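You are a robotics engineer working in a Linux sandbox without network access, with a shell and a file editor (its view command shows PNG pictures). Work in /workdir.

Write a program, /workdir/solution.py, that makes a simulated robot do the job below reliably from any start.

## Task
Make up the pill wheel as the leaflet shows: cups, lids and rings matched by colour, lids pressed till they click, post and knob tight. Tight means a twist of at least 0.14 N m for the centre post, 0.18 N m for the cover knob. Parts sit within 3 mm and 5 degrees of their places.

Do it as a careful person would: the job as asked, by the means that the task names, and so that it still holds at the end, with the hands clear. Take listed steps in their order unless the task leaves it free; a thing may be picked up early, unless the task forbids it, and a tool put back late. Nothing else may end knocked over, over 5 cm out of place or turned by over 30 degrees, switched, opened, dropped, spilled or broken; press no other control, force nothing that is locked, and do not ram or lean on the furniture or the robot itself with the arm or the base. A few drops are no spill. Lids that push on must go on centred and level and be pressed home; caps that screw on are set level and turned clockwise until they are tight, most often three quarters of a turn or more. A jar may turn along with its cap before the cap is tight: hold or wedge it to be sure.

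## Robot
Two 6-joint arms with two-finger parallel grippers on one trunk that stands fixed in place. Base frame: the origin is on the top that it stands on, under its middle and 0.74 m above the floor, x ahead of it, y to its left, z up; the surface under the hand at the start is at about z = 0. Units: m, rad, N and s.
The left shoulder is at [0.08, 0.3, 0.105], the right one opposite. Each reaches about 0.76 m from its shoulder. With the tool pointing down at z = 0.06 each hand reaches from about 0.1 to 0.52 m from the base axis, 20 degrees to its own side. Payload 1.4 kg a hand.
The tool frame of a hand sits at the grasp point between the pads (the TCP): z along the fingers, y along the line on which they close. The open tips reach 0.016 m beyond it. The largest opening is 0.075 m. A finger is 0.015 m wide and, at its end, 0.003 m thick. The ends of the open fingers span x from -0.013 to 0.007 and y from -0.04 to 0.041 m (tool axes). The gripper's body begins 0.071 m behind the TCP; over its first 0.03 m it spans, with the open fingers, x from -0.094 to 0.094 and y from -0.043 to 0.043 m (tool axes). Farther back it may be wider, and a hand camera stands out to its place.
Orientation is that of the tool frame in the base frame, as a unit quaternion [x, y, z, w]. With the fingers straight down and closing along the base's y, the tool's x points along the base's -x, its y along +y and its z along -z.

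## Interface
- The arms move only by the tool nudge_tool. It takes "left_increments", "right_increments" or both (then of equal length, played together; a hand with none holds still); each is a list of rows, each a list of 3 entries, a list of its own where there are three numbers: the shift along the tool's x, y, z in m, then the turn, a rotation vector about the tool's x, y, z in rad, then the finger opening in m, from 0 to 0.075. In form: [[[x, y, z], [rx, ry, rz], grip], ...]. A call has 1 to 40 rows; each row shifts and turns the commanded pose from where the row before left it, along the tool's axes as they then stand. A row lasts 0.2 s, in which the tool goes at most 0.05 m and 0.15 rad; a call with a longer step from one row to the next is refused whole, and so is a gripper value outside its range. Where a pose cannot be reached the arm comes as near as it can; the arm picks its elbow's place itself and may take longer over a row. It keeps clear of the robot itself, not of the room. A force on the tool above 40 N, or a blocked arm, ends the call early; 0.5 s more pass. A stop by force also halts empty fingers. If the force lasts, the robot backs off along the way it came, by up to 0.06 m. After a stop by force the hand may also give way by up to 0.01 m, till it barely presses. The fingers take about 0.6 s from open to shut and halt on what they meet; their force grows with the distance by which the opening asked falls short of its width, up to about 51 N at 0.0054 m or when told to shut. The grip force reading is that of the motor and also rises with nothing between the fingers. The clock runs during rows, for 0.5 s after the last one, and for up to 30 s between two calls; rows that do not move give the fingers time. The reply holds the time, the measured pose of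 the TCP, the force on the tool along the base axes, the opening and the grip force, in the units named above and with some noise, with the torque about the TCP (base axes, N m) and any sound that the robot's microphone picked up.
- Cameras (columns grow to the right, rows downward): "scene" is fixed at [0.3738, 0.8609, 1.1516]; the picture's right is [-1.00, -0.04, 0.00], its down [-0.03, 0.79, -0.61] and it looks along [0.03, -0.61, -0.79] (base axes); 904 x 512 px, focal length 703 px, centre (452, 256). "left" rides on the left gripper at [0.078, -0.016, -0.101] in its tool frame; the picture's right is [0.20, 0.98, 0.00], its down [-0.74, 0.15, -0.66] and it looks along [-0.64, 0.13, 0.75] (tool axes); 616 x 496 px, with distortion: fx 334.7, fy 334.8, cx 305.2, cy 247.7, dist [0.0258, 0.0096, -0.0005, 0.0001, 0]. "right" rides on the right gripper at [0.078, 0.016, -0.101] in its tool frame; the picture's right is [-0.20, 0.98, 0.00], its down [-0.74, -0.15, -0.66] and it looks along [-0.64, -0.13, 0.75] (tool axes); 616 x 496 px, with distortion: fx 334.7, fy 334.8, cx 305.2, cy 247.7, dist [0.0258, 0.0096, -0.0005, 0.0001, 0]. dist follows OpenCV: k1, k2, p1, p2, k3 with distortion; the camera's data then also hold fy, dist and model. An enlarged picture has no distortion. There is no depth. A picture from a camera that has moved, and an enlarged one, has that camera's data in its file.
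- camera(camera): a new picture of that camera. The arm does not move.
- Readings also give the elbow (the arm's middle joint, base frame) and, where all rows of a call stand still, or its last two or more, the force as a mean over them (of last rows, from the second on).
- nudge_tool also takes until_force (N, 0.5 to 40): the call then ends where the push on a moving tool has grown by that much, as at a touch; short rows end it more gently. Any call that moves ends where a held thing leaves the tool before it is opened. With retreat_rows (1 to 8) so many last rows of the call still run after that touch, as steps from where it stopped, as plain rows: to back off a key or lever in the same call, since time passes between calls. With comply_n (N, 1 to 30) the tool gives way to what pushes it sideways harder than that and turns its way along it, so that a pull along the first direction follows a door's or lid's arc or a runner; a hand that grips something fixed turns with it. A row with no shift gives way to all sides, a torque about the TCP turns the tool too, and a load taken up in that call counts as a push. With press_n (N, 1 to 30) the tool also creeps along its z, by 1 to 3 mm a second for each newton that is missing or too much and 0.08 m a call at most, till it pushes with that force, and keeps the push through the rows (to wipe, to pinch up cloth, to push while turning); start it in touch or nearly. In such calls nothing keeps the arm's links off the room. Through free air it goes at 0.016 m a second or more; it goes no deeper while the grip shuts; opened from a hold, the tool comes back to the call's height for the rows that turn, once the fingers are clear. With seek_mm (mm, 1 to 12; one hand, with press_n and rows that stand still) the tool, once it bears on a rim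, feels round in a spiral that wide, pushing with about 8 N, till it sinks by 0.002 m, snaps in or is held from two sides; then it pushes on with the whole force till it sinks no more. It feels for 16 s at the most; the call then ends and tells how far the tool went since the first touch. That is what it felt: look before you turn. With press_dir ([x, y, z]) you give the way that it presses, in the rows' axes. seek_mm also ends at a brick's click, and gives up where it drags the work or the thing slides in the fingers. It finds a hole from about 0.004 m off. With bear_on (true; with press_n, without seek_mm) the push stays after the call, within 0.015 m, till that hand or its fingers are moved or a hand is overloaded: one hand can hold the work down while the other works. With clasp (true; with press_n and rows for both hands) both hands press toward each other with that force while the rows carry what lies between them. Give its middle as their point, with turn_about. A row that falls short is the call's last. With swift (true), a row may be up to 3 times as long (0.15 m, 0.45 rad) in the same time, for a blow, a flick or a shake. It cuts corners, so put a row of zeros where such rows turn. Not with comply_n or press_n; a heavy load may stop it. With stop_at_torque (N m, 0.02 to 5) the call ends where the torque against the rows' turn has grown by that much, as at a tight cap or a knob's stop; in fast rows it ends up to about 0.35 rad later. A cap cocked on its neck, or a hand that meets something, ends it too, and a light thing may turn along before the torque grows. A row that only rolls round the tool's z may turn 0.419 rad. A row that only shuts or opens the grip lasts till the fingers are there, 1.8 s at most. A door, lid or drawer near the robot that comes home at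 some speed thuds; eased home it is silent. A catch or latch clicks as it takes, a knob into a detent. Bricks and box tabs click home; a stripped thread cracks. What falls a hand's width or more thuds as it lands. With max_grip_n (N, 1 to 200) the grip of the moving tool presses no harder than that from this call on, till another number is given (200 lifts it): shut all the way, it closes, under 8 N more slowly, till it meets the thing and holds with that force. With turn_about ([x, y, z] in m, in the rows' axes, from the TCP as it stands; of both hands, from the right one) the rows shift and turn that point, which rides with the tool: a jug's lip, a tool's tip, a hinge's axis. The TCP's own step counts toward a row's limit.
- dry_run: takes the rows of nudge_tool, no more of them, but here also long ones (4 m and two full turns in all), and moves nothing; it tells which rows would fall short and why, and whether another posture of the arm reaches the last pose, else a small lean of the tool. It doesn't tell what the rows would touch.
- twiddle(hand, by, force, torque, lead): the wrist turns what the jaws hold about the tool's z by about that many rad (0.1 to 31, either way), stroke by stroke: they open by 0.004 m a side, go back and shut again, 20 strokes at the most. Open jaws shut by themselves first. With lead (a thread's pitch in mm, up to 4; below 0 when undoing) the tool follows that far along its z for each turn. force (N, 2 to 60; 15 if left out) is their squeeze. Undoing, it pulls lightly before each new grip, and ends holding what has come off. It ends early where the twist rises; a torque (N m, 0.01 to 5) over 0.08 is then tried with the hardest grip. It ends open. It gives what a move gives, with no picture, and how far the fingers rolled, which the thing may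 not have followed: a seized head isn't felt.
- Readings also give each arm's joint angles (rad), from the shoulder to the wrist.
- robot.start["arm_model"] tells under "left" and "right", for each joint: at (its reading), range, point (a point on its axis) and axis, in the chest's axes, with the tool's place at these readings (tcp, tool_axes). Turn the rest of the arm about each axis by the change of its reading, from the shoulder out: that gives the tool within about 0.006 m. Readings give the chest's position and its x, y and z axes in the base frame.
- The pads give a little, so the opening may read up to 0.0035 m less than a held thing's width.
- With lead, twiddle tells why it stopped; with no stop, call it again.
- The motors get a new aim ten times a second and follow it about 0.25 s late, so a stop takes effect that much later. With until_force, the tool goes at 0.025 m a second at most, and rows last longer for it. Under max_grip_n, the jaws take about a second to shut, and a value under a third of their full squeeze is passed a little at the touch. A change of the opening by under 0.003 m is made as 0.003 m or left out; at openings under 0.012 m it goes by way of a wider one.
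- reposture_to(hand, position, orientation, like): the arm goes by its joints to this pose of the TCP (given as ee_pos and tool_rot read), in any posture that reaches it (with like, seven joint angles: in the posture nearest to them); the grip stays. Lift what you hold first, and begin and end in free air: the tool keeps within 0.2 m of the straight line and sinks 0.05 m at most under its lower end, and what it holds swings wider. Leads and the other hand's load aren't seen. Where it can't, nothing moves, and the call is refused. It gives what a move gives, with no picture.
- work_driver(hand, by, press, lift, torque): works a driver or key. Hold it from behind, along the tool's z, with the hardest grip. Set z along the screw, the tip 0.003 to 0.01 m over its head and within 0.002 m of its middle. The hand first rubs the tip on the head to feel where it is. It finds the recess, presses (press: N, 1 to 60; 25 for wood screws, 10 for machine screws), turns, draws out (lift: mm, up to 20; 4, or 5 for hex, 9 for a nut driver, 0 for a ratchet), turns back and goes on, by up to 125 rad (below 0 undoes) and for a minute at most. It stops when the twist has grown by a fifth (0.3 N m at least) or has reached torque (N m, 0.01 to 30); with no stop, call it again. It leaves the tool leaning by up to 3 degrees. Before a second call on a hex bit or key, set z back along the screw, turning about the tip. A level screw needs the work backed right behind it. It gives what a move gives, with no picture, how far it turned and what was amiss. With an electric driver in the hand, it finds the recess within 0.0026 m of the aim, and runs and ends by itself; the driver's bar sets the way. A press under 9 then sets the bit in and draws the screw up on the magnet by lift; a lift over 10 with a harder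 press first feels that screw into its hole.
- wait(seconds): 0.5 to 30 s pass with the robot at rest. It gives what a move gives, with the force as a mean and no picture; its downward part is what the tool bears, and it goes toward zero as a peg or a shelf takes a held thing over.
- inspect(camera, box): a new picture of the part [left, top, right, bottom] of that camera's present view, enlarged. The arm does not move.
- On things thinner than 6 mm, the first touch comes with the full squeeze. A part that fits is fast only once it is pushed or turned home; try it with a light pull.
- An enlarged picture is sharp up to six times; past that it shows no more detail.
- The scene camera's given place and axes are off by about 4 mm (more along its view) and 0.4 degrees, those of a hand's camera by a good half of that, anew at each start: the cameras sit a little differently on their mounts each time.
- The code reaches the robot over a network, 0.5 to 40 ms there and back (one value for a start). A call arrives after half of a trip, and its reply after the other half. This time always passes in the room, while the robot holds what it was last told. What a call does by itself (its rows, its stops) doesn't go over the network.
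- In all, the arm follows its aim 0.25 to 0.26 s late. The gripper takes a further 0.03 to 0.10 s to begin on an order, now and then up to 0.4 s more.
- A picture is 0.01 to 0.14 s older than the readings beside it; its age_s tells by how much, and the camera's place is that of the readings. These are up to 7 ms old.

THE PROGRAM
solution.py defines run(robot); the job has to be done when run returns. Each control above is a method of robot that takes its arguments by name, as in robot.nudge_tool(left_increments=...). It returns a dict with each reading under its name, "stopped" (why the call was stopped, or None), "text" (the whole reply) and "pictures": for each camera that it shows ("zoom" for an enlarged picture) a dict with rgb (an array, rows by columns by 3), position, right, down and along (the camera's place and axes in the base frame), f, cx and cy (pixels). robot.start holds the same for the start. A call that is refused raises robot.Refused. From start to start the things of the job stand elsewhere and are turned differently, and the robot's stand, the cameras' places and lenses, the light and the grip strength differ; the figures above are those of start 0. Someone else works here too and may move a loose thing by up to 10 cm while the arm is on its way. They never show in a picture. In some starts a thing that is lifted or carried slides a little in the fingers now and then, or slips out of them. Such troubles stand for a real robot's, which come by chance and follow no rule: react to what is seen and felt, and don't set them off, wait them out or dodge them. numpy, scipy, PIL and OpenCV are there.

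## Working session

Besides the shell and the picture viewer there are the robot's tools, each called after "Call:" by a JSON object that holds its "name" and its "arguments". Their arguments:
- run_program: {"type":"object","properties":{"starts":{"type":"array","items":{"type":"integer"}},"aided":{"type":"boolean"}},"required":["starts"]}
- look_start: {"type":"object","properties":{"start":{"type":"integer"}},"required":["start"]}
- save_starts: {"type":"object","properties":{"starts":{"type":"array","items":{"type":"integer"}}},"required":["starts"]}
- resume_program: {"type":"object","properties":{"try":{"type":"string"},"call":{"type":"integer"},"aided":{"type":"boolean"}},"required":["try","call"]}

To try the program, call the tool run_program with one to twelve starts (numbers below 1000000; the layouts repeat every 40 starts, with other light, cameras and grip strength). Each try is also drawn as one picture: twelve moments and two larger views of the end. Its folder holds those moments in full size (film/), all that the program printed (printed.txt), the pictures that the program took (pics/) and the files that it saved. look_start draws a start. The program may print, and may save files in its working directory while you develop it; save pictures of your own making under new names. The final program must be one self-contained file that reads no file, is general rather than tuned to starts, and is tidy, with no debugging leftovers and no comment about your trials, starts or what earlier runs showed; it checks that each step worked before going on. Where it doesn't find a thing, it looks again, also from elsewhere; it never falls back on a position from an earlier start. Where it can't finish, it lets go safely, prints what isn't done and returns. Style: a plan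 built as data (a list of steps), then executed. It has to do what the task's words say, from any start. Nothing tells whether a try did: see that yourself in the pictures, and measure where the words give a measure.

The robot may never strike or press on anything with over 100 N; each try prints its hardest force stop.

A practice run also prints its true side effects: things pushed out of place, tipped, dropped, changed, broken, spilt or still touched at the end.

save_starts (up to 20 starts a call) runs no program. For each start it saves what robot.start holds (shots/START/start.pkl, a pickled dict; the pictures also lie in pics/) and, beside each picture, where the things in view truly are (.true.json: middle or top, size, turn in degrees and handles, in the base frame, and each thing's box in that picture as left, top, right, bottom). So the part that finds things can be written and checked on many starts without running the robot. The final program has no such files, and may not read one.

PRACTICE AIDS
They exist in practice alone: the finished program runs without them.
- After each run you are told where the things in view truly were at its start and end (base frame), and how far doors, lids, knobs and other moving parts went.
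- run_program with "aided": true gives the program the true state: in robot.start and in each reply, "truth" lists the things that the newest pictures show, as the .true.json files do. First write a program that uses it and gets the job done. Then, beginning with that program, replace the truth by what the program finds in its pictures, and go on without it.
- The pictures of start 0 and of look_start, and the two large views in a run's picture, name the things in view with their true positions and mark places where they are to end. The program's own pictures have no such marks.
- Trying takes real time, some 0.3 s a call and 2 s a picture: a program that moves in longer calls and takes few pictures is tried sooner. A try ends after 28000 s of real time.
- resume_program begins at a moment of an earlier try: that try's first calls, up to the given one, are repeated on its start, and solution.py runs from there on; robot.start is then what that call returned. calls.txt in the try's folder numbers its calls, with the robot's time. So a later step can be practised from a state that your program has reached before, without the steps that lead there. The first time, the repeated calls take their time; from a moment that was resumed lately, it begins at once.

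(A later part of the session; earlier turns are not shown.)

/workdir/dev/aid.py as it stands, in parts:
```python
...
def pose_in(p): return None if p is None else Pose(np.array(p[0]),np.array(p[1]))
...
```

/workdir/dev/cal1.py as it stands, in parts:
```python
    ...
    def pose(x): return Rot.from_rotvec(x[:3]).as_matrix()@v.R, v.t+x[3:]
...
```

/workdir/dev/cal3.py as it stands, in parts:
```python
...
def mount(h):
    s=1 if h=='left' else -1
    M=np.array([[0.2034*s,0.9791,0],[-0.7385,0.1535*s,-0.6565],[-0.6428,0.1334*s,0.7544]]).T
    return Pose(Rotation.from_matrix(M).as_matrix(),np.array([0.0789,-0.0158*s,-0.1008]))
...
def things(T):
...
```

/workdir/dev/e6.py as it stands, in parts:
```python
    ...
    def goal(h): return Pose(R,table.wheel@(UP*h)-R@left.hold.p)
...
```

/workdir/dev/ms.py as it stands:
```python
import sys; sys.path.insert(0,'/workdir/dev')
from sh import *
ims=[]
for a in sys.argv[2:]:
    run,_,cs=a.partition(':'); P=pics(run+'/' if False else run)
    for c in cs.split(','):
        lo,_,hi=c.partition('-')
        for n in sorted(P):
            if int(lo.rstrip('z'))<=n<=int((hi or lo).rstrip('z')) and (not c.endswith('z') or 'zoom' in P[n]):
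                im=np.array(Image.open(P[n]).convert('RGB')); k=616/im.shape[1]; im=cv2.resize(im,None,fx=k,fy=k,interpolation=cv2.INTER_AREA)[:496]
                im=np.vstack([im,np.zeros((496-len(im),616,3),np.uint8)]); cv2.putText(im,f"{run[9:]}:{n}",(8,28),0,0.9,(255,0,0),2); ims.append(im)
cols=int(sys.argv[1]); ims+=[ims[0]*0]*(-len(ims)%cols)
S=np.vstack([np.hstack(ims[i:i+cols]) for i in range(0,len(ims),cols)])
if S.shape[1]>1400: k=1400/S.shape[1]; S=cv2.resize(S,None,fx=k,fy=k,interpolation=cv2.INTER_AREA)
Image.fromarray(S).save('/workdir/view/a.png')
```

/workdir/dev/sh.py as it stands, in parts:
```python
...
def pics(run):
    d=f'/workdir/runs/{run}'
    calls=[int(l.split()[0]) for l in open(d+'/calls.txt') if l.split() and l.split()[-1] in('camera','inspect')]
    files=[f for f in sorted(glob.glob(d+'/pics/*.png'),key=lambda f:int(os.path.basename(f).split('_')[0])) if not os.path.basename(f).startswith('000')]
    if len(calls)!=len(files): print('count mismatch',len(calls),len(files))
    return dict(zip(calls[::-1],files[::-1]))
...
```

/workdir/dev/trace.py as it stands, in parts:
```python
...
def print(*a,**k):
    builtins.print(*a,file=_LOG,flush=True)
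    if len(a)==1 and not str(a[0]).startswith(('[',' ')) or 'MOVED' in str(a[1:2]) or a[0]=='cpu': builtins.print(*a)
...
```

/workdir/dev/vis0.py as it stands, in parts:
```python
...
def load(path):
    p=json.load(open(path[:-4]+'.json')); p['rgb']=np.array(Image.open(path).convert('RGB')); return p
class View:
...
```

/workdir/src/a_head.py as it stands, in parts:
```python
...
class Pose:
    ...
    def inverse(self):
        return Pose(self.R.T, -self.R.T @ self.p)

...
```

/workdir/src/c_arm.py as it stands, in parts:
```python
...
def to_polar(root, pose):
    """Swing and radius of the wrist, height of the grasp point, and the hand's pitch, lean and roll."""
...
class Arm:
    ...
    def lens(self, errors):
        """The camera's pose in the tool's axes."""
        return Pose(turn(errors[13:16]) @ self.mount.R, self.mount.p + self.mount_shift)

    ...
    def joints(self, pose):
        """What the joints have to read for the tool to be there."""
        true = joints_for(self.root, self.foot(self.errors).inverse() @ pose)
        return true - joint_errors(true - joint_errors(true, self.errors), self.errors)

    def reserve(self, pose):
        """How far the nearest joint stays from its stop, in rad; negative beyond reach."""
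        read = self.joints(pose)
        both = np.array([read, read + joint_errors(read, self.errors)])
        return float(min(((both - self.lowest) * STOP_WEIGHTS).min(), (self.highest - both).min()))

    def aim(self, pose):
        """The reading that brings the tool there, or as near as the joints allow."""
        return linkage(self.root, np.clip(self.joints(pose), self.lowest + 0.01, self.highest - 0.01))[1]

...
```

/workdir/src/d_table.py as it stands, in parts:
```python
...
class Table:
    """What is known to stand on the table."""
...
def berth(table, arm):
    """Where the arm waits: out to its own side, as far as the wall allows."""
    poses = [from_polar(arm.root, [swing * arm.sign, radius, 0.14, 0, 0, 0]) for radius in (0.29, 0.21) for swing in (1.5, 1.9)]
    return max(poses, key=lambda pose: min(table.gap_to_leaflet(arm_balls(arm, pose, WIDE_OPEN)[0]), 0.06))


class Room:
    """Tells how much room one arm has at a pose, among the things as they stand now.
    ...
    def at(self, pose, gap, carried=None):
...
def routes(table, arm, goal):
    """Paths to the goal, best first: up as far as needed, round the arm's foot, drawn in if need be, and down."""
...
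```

```bash
cd /workdir && ls; ls runs 2>/dev/null | tail -12; cat dev/sh.py; d=$(ls -d */029_start14 2>/dev/null); echo $d; sed -n '/\[ 5[5-9][0-9]/,$p' $d/trace.txt | cut -c1-190 | head -120
```

```text
__pycache__
dev
old
pics
runs
shots
solution.py
src
start0
view
025_start11
026_start25
027_start25
028_start25
029_start10
029_start14
029_start16
029_start19
029_start23
029_start3
029_start31
029_start32
import sys,glob,os,numpy as np,cv2
from PIL import Image
def pics(run):
    d=f'/workdir/runs/{run}'
    calls=[int(l.split()[0]) for l in open(d+'/calls.txt') if l.split() and l.split()[-1] in('camera','inspect')]
    files=[f for f in sorted(glob.glob(d+'/pics/*.png'),key=lambda f:int(os.path.basename(f).split('_')[0])) if not os.path.basename(f).startswith('000')]
    if len(calls)!=len(files): print('count mismatch',len(calls),len(files))
    return dict(zip(calls[::-1],files[::-1]))
if __name__=='__main__':
    P=pics(sys.argv[1]); cols=int(sys.argv[2]); ims=[]; want=[]
    for a in sys.argv[3:]:
        lo,_,hi=a.partition('-'); want+=[n for n in sorted(P) if int(lo)<=n<=int(hi or lo)]
    for n in want:
        im=np.array(Image.open(P[n]).convert('RGB')); k=616/im.shape[1]; im=cv2.resize(im,None,fx=k,fy=k,interpolation=cv2.INTER_AREA)[:496]
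        im=np.vstack([im,np.zeros((496-len(im),616,3),np.uint8)]); cv2.putText(im,str(n),(8,28),0,0.9,(255,0,0),2); ims.append(im)
    ims+=[ims[0]*0]*(-len(ims)%cols)
    S=np.vstack([np.hstack(ims[i:i+cols]) for i in range(0,len(ims),cols)])
    if S.shape[1]>1500: k=1500/S.shape[1]; S=cv2.resize(S,None,fx=k,fy=k,interpolation=cv2.INTER_AREA)
    Image.fromarray(S).save('/workdir/view/a.png')
runs/029_start14
[ 551  613.3s]    -> purple lid: off [ -4.26  -5.26 -13.87] tilt 0/0 open 0.0351 seen [ 0.22 -0.   -0.29]
[ 551  613.3s]  set_on purple lid
[ 568  629.5s]     -> touch purple lid [0.6 0. ] at [0.66 0.11 2.34]
[ 572  632.1s]    -> height 2.0 truth [[0.037, 0.048], 0]
[ 572  632.1s] press_home purple lid
[ 572  632.1s]  place purple lid
[ 581  645.6s]    -> press 16 moved [-0.1  -0.07  7.97] F [3.0, -1.8, 11.0] yaw -40
[ 582  647.7s]     heard: snap
[ 582  647.7s]    -> press 23 moved [1.6  0.27 2.7 ] F [-2.0, 1.4, 18.9] yaw -40
[ 586  651.6s]    -> height 1.5 truth [[0.036, 0.047], 0]
[ 586  651.6s] place red lid
[ 588  651.6s]  take left red lid (-0.0695 0.0000 0.0000)
[ 591  657.5s]     -> pin red lid shift [-1.37 -1.39  2.35] share 1.00 hollow 1.02
[ 595  661.2s]     -> lower gap 10 res 0.61 [[-1,1,0],[0,1,-1],[0,-1,0],[0,0,0]]
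[ 598  664.8s]    -> red lid: off [ -3.49  -8.26 -14.92] tilt 0/0 open 0.0352 seen [ 0.33  0.03 -0.46]
[ 598  664.8s]  set_on red lid
[ 614  679.2s]     -> touch red lid [0.6 0. ] at [-0.15 -0.18  3.4 ]
[ 618  681.7s]    -> height 3.3 truth [[0.037, 0.048], 0]
[ 618  681.7s] press_home red lid
[ 618  681.7s]  place red lid
[ 625  690.0s]    -> press 16 moved [ 0.32 -0.06  9.49] F [-0.6, 0.1, 12.1] yaw -40
[ 626  692.1s]     heard: snap
[ 626  692.1s]    -> press 23 moved [ 1.11 -0.02  2.03] F [-2.9, 1.8, 20.3] yaw -40
[ 630  694.5s]    -> height 1.5 truth [[0.036, 0.047], 0]
[ 630  694.5s] place yellow lid
[ 633  694.5s]  take left yellow lid (-0.9862 0.0000 0.0000)
[ 636  697.9s]     -> pin yellow lid shift [-1.14 -0.39  1.56] share 1.00 hollow 0.96
[ 641  702.7s]     -> lower gap 10 res 0.59 [[0,0,0],[0,0,1],[1,0,-1],[-1,-1,1],[-1,0,-1]]
[ 644  706.4s]    -> yellow lid: off [ -2.86  -7.65 -13.73] tilt 0/0 open 0.0353 seen [-0.07  0.04 -0.01]
[ 644  706.4s]  set_on yellow lid
[ 655  714.5s]     -> touch yellow lid [0.6 0. ] at [0.76 0.55 3.1 ]
[ 659  717.0s]    -> height 2.5 truth [[0.037, 0.048], 0]
[ 659  717.0s] press_home yellow lid
[ 659  717.0s]  place yellow lid
[ 667  726.7s]    -> press 16 moved [0.44 0.14 7.73] F [0.3, -0.9, 13.7] yaw -30
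[ 668  728.8s]     heard: snap
[ 668  728.8s]    -> press 23 moved [ 0.39 -0.06  2.43] F [-2.3, -0.2, 21.6] yaw -30
[ 672  731.5s]    -> height 1.0 truth [[0.036, 0.047], 0]
[ 672  731.5s] place green lid
[ 674  731.5s]  take left green lid (-1.3900 0.0000 0.0000)
[ 677  736.6s]     -> pin green lid shift [ 0.34 -0.06  2.24] share 1.00 hollow 1.00
[ 684  743.0s]     -> lower gap 10 res 0.50 [[1,1,1],[0,0,0],[0,0,0],[2,0,1],[-1,0,-2],[0,1,-1],[0,0,-1]]
[ 687  746.9s]    -> green lid: off [ -2.48  -3.7  -15.12] tilt 0/0 open 0.035 seen [ 0.07 -0.04 -0.48]
[ 687  746.9s]  set_on green lid
[ 696  755.5s]      -> track failed
set the green lid on: the wheel is not where it was
[ 696  755.5s] recover
[ 698  758.1s]  set_down left P[0. 0. 0.]t0
[ 707  770.1s] place green lid
[ 709  770.1s]  take left green lid (-1.2890 0.0000 0.0000)
[ 712  772.0s]     -> pin green lid shift [1.32 0.08 1.97] share 1.00 hollow 1.01
[ 716  776.0s]     -> lower gap 10 res 0.49 [[1,-1,0],[0,0,0],[1,1,1],[0,1,0]]
[ 719  779.8s]    -> green lid: off [ -2.58  -7.26 -13.53] tilt 0/0 open 0.0351 seen [ 0.18 -0.01 -0.38]
[ 719  779.8s]  set_on green lid
[ 726  786.3s]      -> track failed
set the green lid on: the wheel is not where it was
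[ 726  786.3s] recover
[ 728  788.7s]  set_down left P[0. 0. 0.]t0
[ 737  800.9s] place green lid
[ 739  800.9s]  take left green lid (-1.2806 0.0000 0.0000)
[ 742  802.8s]     -> pin green lid shift [-0.4  -0.68  1.94] share 1.00 hollow 1.00
[ 748  808.5s]     -> lower gap 10 res 0.50 [[-2,1,-2],[-1,0,-2],[2,0,4],[-1,0,-2],[1,0,1],[0,0,-1]]
[ 751  812.4s]    -> green lid: off [ -2.51  -7.93 -14.56] tilt 0/0 open 0.0351 seen [ 0.2   0.01 -0.41]
[ 751  812.4s]  set_on green lid
[ 760  820.3s]      -> track failed
set the green lid on: the wheel is not where it was
[ 760  820.3s] recover
[ 762  822.7s]  set_down left P[0. 0. 0.]t0
[ 771  834.9s] place green lid
[ 773  834.9s]  take left green lid (-1.2874 0.0000 0.0000)
[ 776  836.8s]     -> pin green lid shift [-0.01 -0.63  2.06] share 1.00 hollow 1.01
[ 781  841.6s]     -> lower gap 10 res 0.50 [[1,1,4],[0,1,-2],[0,0,1],[-1,0,0],[0,1,-1]]
[ 784  845.2s]    -> green lid: off [ -3.    -7.55 -13.44] tilt 0/0 open 0.0351 seen [ 0.16  0.02 -0.37]
[ 784  845.2s]  set_on green lid
[ 791  851.5s]      -> track failed
set the green lid on: the wheel is not where it was
[ 791  851.5s] recover
[ 793  853.9s]  set_down left P[0. 0. 0.]t0
[ 802  866.0s] place green lid
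[ 804  866.0s]  take left green lid (-1.2842 0.0000 0.0000)
[ 807  867.9s]     -> pin green lid shift [-0.57 -0.61  1.72] share 1.00 hollow 1.00
[ 814  874.5s]     -> lower gap 10 res 0.50 [[-1,1,2],[-1,1,-1],[-1,0,0],[-1,0,0],[1,1,2],[0,-1,-1],[0,-1,-2]]
[ 817  878.4s]    -> green lid: off [ -3.26  -6.96 -12.78] tilt 0/0 open 0.0351 seen [ 0.14  0.01 -0.4 ]
[ 817  878.4s]  set_on green lid
[ 824  884.7s]      -> track failed
set the green lid on: the wheel is not where it was
[ 826  887.1s] set_down left P[0. 0. 0.]t0
Not done: set the green lid on, press the green lid home, set the pink lid on, press the pink lid home, set the orange lid on, press the orange lid home, set the blue lid on, press the blue 
cpu 60 calls 837 time 907.9
```

```bash
cd /workdir && python dev/ms.py 3 029_start14:585,586,601-604,617,629,647-650,671 && sed -n '583,675p' runs/029_start14/calls.txt | awk '{printf "%s:%s ", $1,$NF}'
```

```text
583:nudge_tool 584:nudge_tool 585:camera 586:inspect 587:camera 588:dry_run 589:dry_run 590:nudge_tool 591:inspect 592:nudge_tool 593:nudge_tool 594:nudge_tool 595:nudge_tool 596:nudge_tool 597:inspect 598:nudge_tool 599:dry_run 600:dry_run 601:nudge_tool 602:inspect 603:camera 604:nudge_tool 605:nudge_tool 606:camera 607:nudge_tool 608:nudge_tool 609:nudge_tool 610:nudge_tool 611:nudge_tool 612:nudge_tool 613:nudge_tool 614:camera 615:nudge_tool 616:nudge_tool 617:camera 618:inspect 619:nudge_tool 620:dry_run 621:dry_run 622:nudge_tool 623:camera 624:nudge_tool 625:nudge_tool 626:nudge_tool 627:nudge_tool 628:nudge_tool 629:camera 630:inspect 631:camera 632:inspect 633:dry_run 634:dry_run 635:nudge_tool 636:inspect 637:nudge_tool 638:nudge_tool 639:nudge_tool 640:nudge_tool 641:nudge_tool 642:nudge_tool 643:inspect 644:nudge_tool 645:dry_run 646:dry_run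 647:nudge_tool 648:inspect 649:camera 650:nudge_tool 651:camera 652:nudge_tool 653:nudge_tool 654:nudge_tool 655:camera 656:nudge_tool 657:nudge_tool 658:camera 659:inspect 660:nudge_tool 661:dry_run 662:dry_run 663:nudge_tool 664:camera 665:nudge_tool 666:nudge_tool 667:nudge_tool 668:nudge_tool 669:nudge_tool 670:nudge_tool 671:camera 672:inspect 673:camera 674:dry_run 675:dry_run 
```

View /workdir/view/a.png

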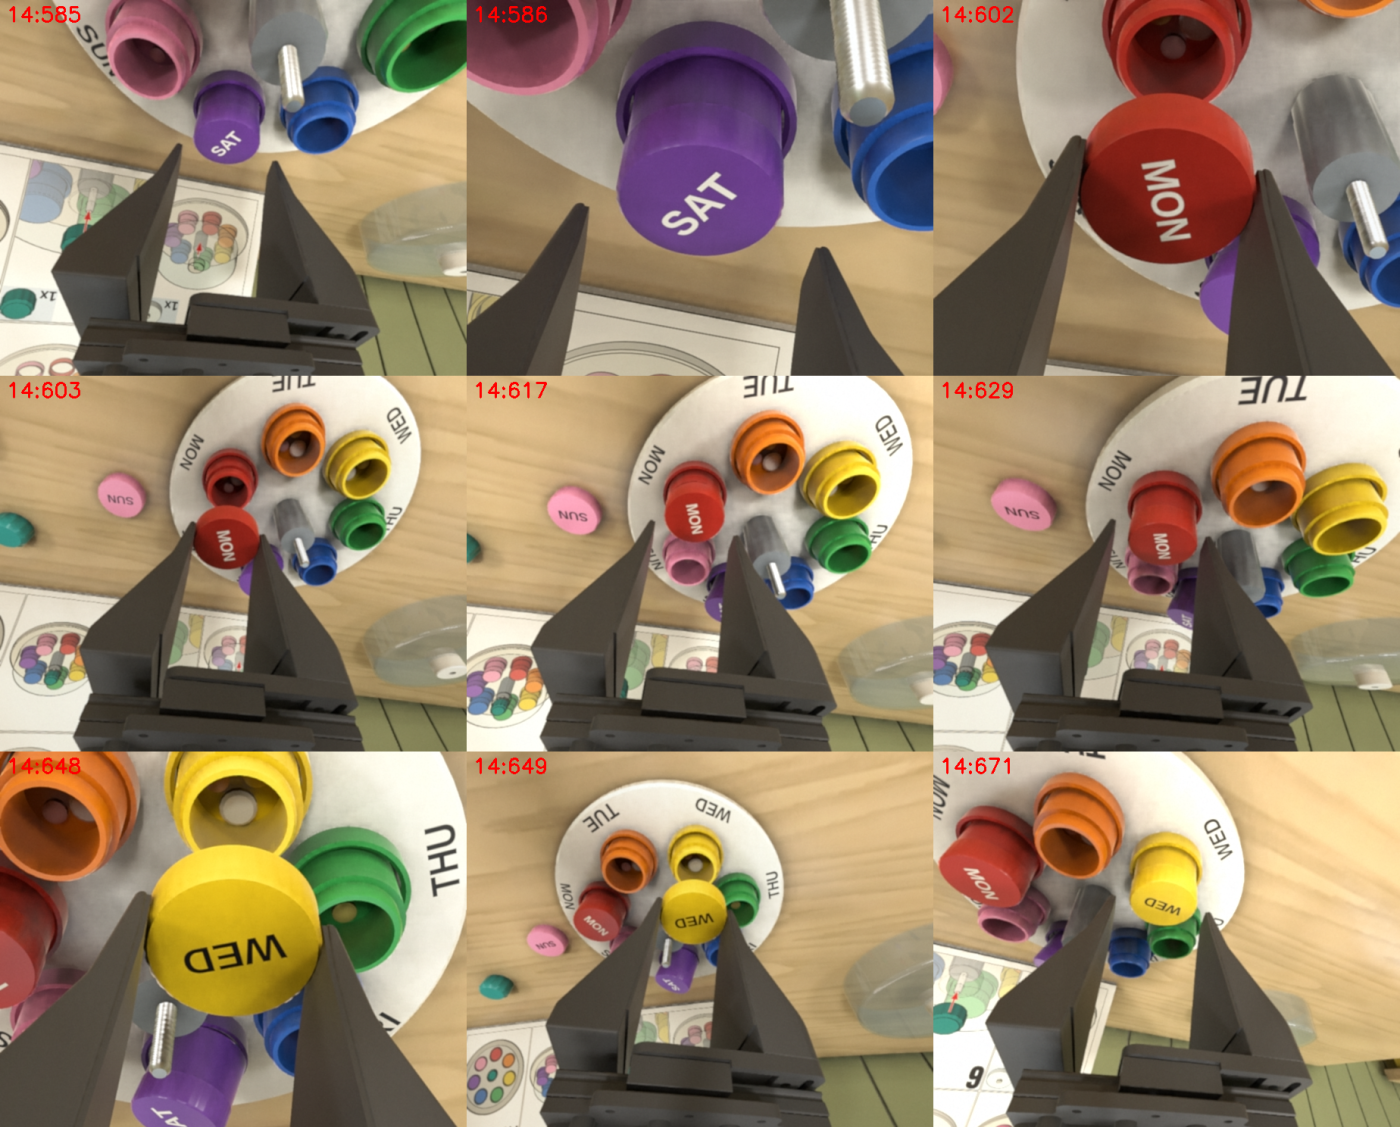

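```bash
cd /workdir && cat > dev/crop.py <<'E'
import sys; sys.path.insert(0,'/workdir/dev')
from sh import *
# crop.py run cols n:x,y,half ...
P=pics(sys.argv[1]); cols=int(sys.argv[2]); ims=[]
for a in sys.argv[3:]:
    n,_,b=a.partition(':'); x,y,h=map(int,b.split(','))
    im=Image.open(P[int(n)]).convert('RGB').crop((x-h,y-h,x+h,y+h)).resize((440,440),Image.BICUBIC); im=np.array(im)
    cv2.putText(im,n,(8,28),0,0.9,(255,0,0),2); ims.append(im)
ims+=[ims[0]*0]*(-len(ims)%cols)
Image.fromarray(np.vstack([np.hstack(ims[i:i+cols]) for i in range(0,len(ims),cols)])).save('/workdir/view/a.png')
E
python - <<'E'
import sys; sys.path.insert(0,'/workdir/dev')
from sh import *
import json
P=pics('029_start14')
for n in (587,631,673): print(P[n]); 
print(open(P[587].replace('.png','.json')).read()[:600] if os.path.exists(P[587].replace('.png','.json')) else os.listdir('/workdir/runs/029_start14/pics')[:8])
ck=eval(open('/workdir/runs/029_start14/ck_red_lid.txt').read()); print(ck['wheel'][1])
E
grep -n "wheel" runs/029_start14/trace.txt | head -3
```

```text
/workdir/runs/029_start14/pics/626_scene.png
/workdir/runs/029_start14/pics/671_scene.png
/workdir/runs/029_start14/pics/714_scene.png
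{"position": [-0.8613, -0.2669, 1.3825], "right": [0.3135, -0.9496, 0.0], "down": [-0.6834, -0.2256, -0.6944], "along": [0.6593, 0.2177, -0.7196], "f": 703.4, "cx": 452.0, "cy": 256.0, "age_s": 0.117}
[0.39578484892471216, 0.06706035876960523, -0.00024673312347372675]
2:[  26   12.0s]   -> wheel (array([413.11,  82.01,   0.39]), -140) ([0.414, 0.09, 0.013], -140.0) leaflet (array([ 420.  , -156.25,    0.  ]), 136)
64:[ 195  197.0s]    -> stroke z 56.1 -> 53.2 off 1.6 wheel -140.4 0.06 [0.5, -0.5, 11.6] 0.0252 False
65:[ 203  218.3s]    -> stroke z 55.1 -> 51.4 off 3.0 wheel -141.5 0.05 [-1.6, -0.5, 10.7] 0.0249 False
```

```bash
cd /workdir && python - <<'E'
import json,numpy as np
c=json.load(open('/workdir/runs/029_start14/pics/626_scene.json'))
d=np.array([.396,.067,.03])-c['position']; print(c['f']*d@c['right']/(d@c['along'])+452,c['f']*d@c['down']/(d@c['along'])+256)
E
python dev/crop.py 029_start14 3 587:481,256,50 631:481,256,50 673:481,256,50 603:330,255,70 617:340,290,70 629:330,290,70 649:280,290,70 651:280,320,70 671:160,260,70
```

```text
480.9225923950656 257.7292828284279
```

View /workdir/view/a.png

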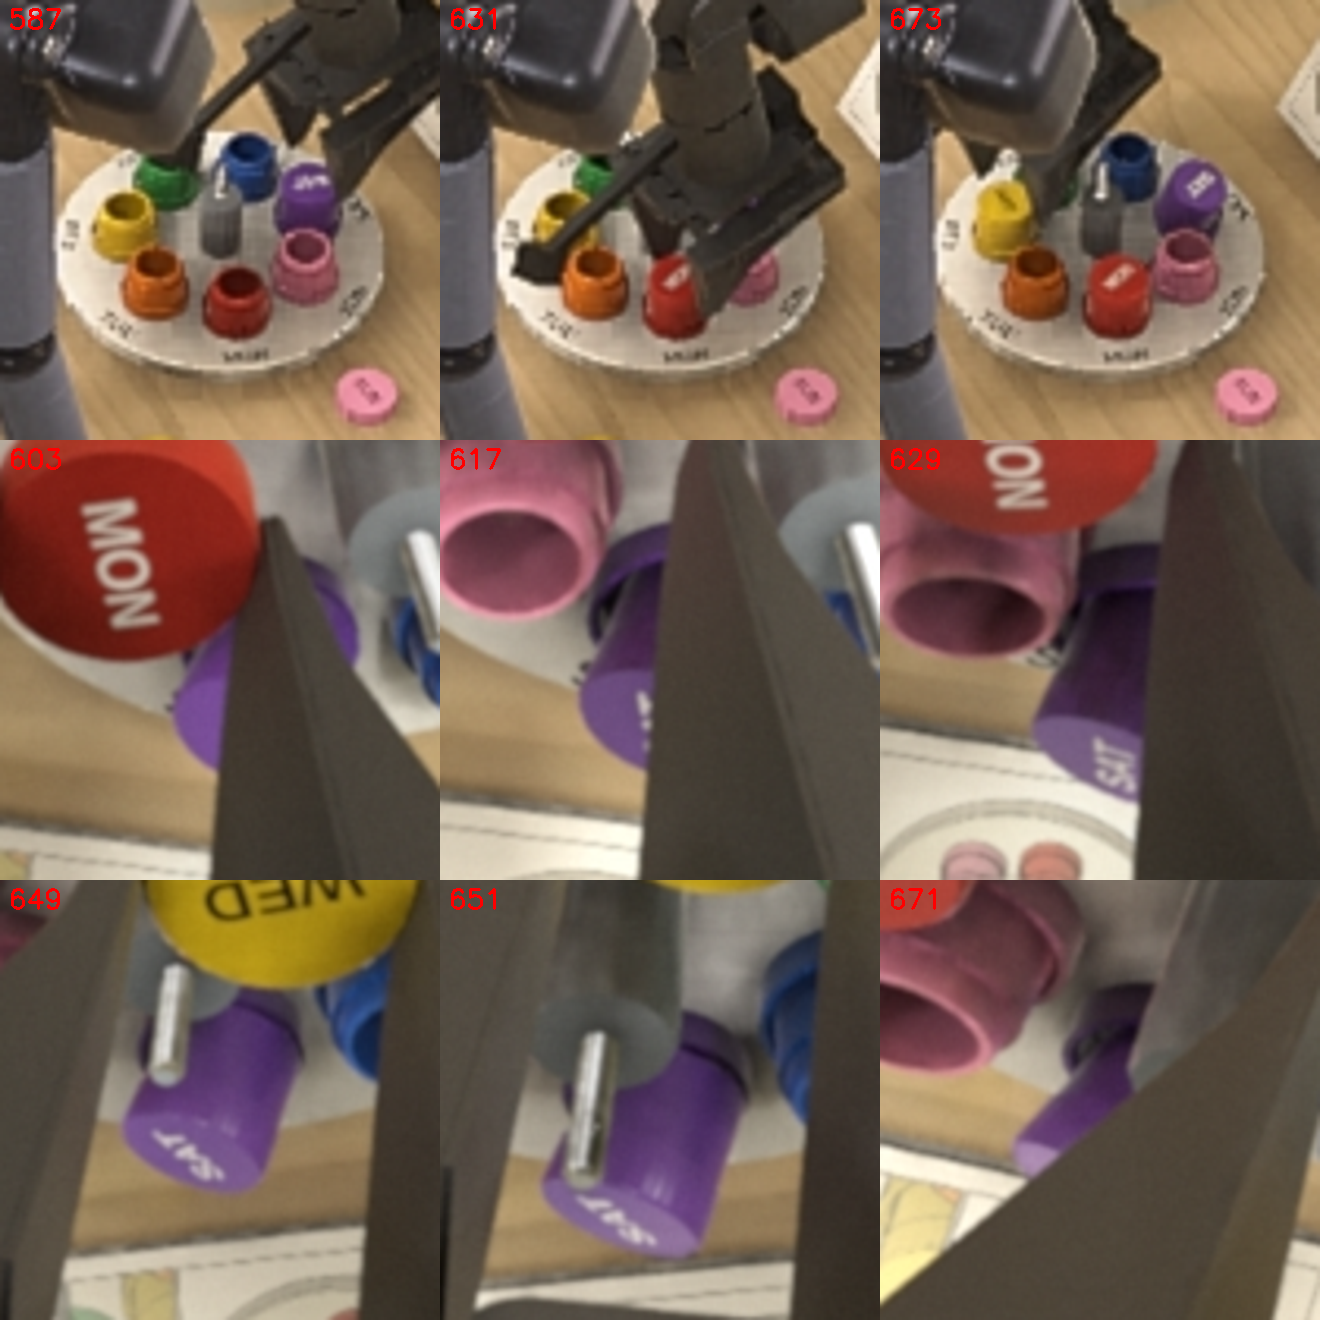

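```bash
cd /workdir && ls runs/029_start14 | head -40; head -5 runs/029_start14/calls.txt; sed -n 1,60p dev/mock.py
```

```text
calls.txt
ck_blue_cup.txt
ck_green_cup.txt
ck_orange_cup.txt
ck_pink_cup.txt
ck_post.txt
ck_purple_cup.txt
ck_purple_lid.txt
ck_red_cup.txt
ck_red_lid.txt
ck_yellow_cup.txt
ck_yellow_lid.txt
film
film.png
pics
printed.txt
solution.py
trace.txt
1 0.1 s camera
2 1.1 s dry_run
3 7.0 s nudge_tool
4 7.0 s camera
5 7.3 s dry_run
import sys,time,io,contextlib
import glob,json,pickle
exec(''.join(open(f).read() for f in sorted(glob.glob('/workdir/src/*.py'))))
np.set_printoptions(precision=2,suppress=True,linewidth=170)
LAY=pickle.load(open('/workdir/dev/layouts.pkl','rb'))
class R:
    Refused=RuntimeError
    def dry_run(s,**k): STATE['dry']=STATE.get('dry',0)+1; assert 0<len(list(k.values())[0])<=40; return {'text':''}
    def __init__(s,n): s.start=pickle.load(open(f'/workdir/shots/{n}/start.pkl','rb'))
LOG=[]; STATE={}
def play(self,rows,**o):
    table=STATE['table']; room=Room(table,self,right_now=True) if len(rows)>6 and STATE.get('go') else None
    for sh,rv,g in rows:
        self.reading=self.reading@Pose(turn(rv),np.array(sh))
        if self.reserve(self.pose)<0.005: STATE['limit']=STATE.get('limit',0)+1
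        if room is not None:
            c=room.at(self.pose,self.gap,None if self.load is None else self.hold@self.load.shell); STATE['clear']=min(STATE.get('clear',1),c)
        if self.load is not None and self.load.kind=='cup': STATE['tilt']=max(STATE.get('tilt',0),(self.pose@self.hold).tilt)
    STATE['rows']=STATE.get('rows',0)+len(rows); self.opening=self.gap
    return 'stop_at_torque' in o
Arm.play=play; Arm.grips=lambda s,t:True; Arm.look=lambda s,*a,**k:None
def press(self,force,depth=0.012,**o):
    t=self.load; self.clicked|=force>10
    if t is not None:
        P=self.pose@self.hold; table=STATE['table']
        z=(table.wheel@table.seat(t))[2]+(ENTRY if span(P.p,table.wheel@table.seat(t))>0.004 else REST)[t.kind] if span(P.p,table.wheel.p)<0.08 else (0 if P.tilt<0.4 else t.width/2)
        self.reading=self.reading.shifted(UP*(z-P.p[2]))
Arm.press=press
pinpoint=lambda v,t,g,s,h=():(g,1.0); seen_in_hand=lambda a:None; track_wheel=lambda t,a:True; examine_post=lambda t:None; survey=lambda t,e:None
height_on_axis=lambda table,t:STATE.get('h',0.0); check_seat=lambda *a:None
_take=take
def take(table,arm,thing,way):
    r=Room(table,arm,thing,thing.pose); g=grasp_pose(thing,thing.pose,*way)
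    LOG.append(f"{thing.paint[:3]}{thing.kind[:3]}:{arm.side[0]}{np.degrees(way[1]):.0f}/{r.at(g,thing.width+2*LEEWAY)*1000:.0f}"); _take(table,arm,thing,way)
_go=go
def go(table,arm,goal):
    STATE['go']=True
    try: _go(table,arm,goal)
    finally: STATE['go']=False
def build(n,seed=None):
    L=LAY[n]; table=Table(R(n)); STATE.clear(); STATE['table']=table; LOG.clear()
    table.wheel=standing(*L['wheel']); table.leaflet=standing(*L['leaflet'])
    for t in table.things:
        p,a=L[str(t)]; t.pose=standing(p) if a is None else lying(t,p,a); table.ground.append(list(p[:2]))
    for a in table.arms: a.calibrated=True
    return table
def shove(table,rng,which):
    for _ in range(200):
        d=rng.uniform(0.05,0.1)*heading(rng.uniform(0,7)); t=None if which=='wheel' else which
        p=(table.wheel.p if t is None else t.middle)+d; rad=0.1 if t is None else t.radius
        w=table.wheel
        if t is None: table.wheel=None
        P=table.pillars(without=t); table.wheel=w
        if (np.linalg.norm(P[:,:2]-p[:2],axis=1)-P[:,2]).min()>rad+0.01 and table.gap_to_leaflet(np.array([[p[0],p[1],0,rad]]))>0.01 and span(p,table.left.root)<0.75:
            if t is None: table.wheel=w.shifted(d)
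            else: t.pose=t.pose.shifted(d)
            return d
def one(arg):
    n,mode=arg; t0=time.time(); table=build(n); rng=np.random.default_rng(n+1000*len(mode)); out=io.StringIO()
    if mode.startswith('wheel'): shove(table,rng,'wheel')
```

```bash
cd /workdir && cat > dev/off.py <<'E'
"""Offline helpers: load a run's checkpoint and pictures."""
import sys,glob,json,pickle,os
sys.path.insert(0,'/workdir/dev')
from sh import pics
from PIL import Image
exec(''.join(open(f).read() for f in sorted(glob.glob('/workdir/src/*.py'))+['/workdir/dev/aid.py']))
def loadpic(f):
    d=json.load(open(f.replace('.png','.json'))); d['rgb']=np.array(Image.open(f).convert('RGB')); return d
class Fake:
    Refused=RuntimeError
    def dry_run(s,**k): return {'text':''}
    def __init__(s,n): s.start=pickle.load(open(f'/workdir/shots/{n%40}/start.pkl','rb'))
def table_of(run,ck):
    st=eval(open(f'/workdir/runs/{run}/ck_{ck}.txt').read())
    table=Table(Fake(int(run.split('start')[1]))); table.wheel=pose_in(st['wheel']); table.leaflet=pose_in(st['leaflet'])
    for t,(p,f) in zip(table.things,st['things']): t.pose=pose_in(p); t.fitted=f
    table.ground=st['ground']
    for a,d in zip(table.arms,st['arms']):
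        a.errors=np.array(d['errors']); a.calibrated=d['cal']; a.gap=d['gap']; a.load=None if d['load'] is None else table.things[d['load']]; a.hold=pose_in(d['hold']); a.mount=pose_in(d['mount']); a.mount_shift=np.array(d['shift'])
    return table
def view_of(arm,f):
    v=View(loadpic(f)); arm.reading=v.pose@arm.mount.inverse(); v.pose=arm.pose@arm.lens(arm.errors); return v
E
cat > /tmp/t.py <<'E'
exec(open('/workdir/dev/off.py').read())
run='029_start14'; P=pics(run); table=table_of(run,'purple_lid'); arm=table.left
table.right.reading=table.right.aim(berth(table,table.right))
view_of(arm,P[591]); goal=arm.pose
view_of(arm,P[586]); arm.gap=0.0566
print(arm.pose.p,goal.p,table.lids['purple'].pose.p,table.wheel.p, arm.joints(arm.pose),arm.reserve(arm.pose))
room=Room(table,arm,right_now=True)
path=next(routes(table,arm,goal))
for p in [arm.pose]+path: print(p.p*1000,to_polar(arm.root,p),round(room.at(p,arm.gap)*1000),arm.joints(p))
E
python /tmp/t.py
```

```text
[0.44 0.02 0.07] [0.05 0.1  0.06] [0.43 0.02 0.04] [0.4  0.07 0.  ] [-0.64  0.66  0.92  1.   -0.01 -0.02] 0.32898194613187437
[438.58  20.28  65.76] [-0.64  0.47  0.07  0.29 -0.01 -0.06] 9 [-0.64  0.66  0.92  1.   -0.01 -0.02]
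[438.58  20.28  86.  ] [-0.64  0.47  0.09  0.29 -0.01 -0.06] 24 [-0.64  0.66  0.84  1.08 -0.01 -0.02]
[412.26  12.86  86.  ] [-0.68  0.45  0.09  0.27 -0.01  0.01] 22 [-0.68  0.6   0.93  1.06 -0.01  0.05]
[386.15   6.93  86.  ] [-0.72  0.44  0.09  0.25 -0.02  0.09] 24 [-0.72  0.55  1.02  1.04 -0.01  0.13]
[360.34   2.49  86.  ] [-0.76  0.43  0.09  0.24 -0.02  0.16] 25 [-0.76  0.49  1.1   1.03 -0.01  0.2 ]
[334.91  -0.51  86.  ] [-0.8   0.41  0.09  0.22 -0.02  0.23] 25 [-0.8   0.44  1.17  1.03 -0.01  0.27]
[309.94  -2.11  86.  ] [-0.84  0.4   0.09  0.2  -0.02  0.31] 27 [-0.84  0.39  1.24  1.02 -0.01  0.35]
[285.51  -2.32  86.  ] [-0.88  0.39  0.09  0.19 -0.02  0.38] 38 [-0.88  0.35  1.31  1.02 -0.01  0.42]
[261.69  -1.21  86.  ] [-0.92  0.37  0.09  0.17 -0.02  0.45] 55 [-0.93  0.3   1.37  1.02 -0.01  0.5 ]
[238.56   1.19  86.  ] [-0.96  0.36  0.09  0.15 -0.02  0.53] 57 [-0.97  0.25  1.43  1.02 -0.01  0.57]
[216.18   4.82  86.  ] [-1.    0.35  0.09  0.14 -0.02  0.6 ] 55 [-1.01  0.21  1.49  1.03 -0.01  0.65]
[194.61   9.65  86.  ] [-1.04  0.33  0.09  0.12 -0.02  0.67] 56 [-1.05  0.16  1.55  1.03 -0.01  0.72]
[173.92  15.6   86.  ] [-1.08  0.32  0.09  0.1  -0.02  0.75] 60 [-1.09  0.12  1.6   1.04 -0.01  0.8 ]
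[154.17  22.64  86.  ] [-1.12  0.31  0.09  0.09 -0.03  0.82] 66 [-1.14  0.07  1.65  1.05 -0.01  0.87]
[135.4   30.69  86.  ] [-1.16  0.29  0.09  0.07 -0.03  0.89] 52 [-1.18  0.03  1.7   1.06 -0.01  0.95]
[117.68  39.69  86.  ] [-1.2   0.28  0.09  0.05 -0.03  0.97] 41 [-1.22 -0.01  1.75  1.08 -0.01  1.02]
[101.04  49.59  86.  ] [-1.24  0.27  0.09  0.04 -0.03  1.04] 34 [-1.26 -0.06  1.79  1.09 -0.02  1.1 ]
[85.54 60.32 86.  ] [-1.28  0.25  0.09  0.02 -0.03  1.11] 30 [-1.31 -0.11  1.83  1.11 -0.02  1.18]
[71.2  71.82 86.  ] [-1.32  0.24  0.09  0.   -0.03  1.19] 28 [-1.35 -0.15  1.88  1.13 -0.02  1.25]
[58.07 84.01 86.  ] [-1.36  0.23  0.09 -0.01 -0.03  1.26] 27 [-1.39 -0.2   1.92  1.16 -0.02  1.33]
[46.18 96.83 86.  ] [-1.4   0.21  0.09 -0.03 -0.03  1.33] 31 [-1.44 -0.25  1.95  1.18 -0.02  1.41]
[46.18 96.83 70.88] [-1.4   0.21  0.07 -0.03 -0.03  1.33] 27 [-1.44 -0.23  2.01  1.12 -0.02  1.41]
[46.18 96.83 55.76] [-1.4   0.21  0.06 -0.03 -0.03  1.33] 24 [-1.44 -0.22  2.06  1.05 -0.02  1.41]
```

```bash
cd /workdir && grep -v "^      " runs/029_start10/trace.txt | sed -n '28,60p' | cut -c1-170; grep "post" runs/029_start10/trace.txt | head -3; python dev/ms.py 3 029_start10:160-175 029_start16:1,9-12
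```

```text
[ 163  143.5s]   -> missing []
[ 163  143.5s] place post
[ 164  143.5s]  examine_post
set the post on: the post is not where it was
[ 168  148.7s] recover
[ 168  148.7s]  find_all None
[ 168  148.7s]   search [0.42 0.28 0.01]
[ 170  148.7s]    -> missing []
[ 170  148.7s] place post
[ 171  148.7s]  examine_post
set the post on: the post is not where it was
[ 175  152.5s] recover
[ 175  152.5s]  find_all None
[ 175  152.5s]   search [0.42 0.28 0.01]
[ 177  152.5s]    -> missing []
[ 177  152.5s] place post
[ 178  152.5s]  examine_post
set the post on: the post is not where it was
[ 182  156.2s] recover
[ 182  156.2s]  find_all None
[ 182  156.2s]   search [0.42 0.28 0.01]
[ 184  156.2s]    -> missing []
[ 184  156.2s] place post
[ 185  156.2s]  examine_post
set the post on: the post is not where it was
[ 189  160.1s] recover
[ 189  160.1s]  find_all None
[ 189  160.1s]   search [0.42 0.28 0.01]
[ 191  160.1s]    -> missing []
[ 191  160.1s] place post
[ 192  160.1s]  examine_post
set the post on: the post is not where it was
Not done: set the post on, screw the post tight, put the orange cup in its ring, put the blue cup in its ring, put the pink cup in its ring, put the red cup in its ring, 
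       post: off [-0.3   5.42 -0.4 ] tilt 90/90
[ 163  143.5s] place post
[ 164  143.5s]  examine_post
```

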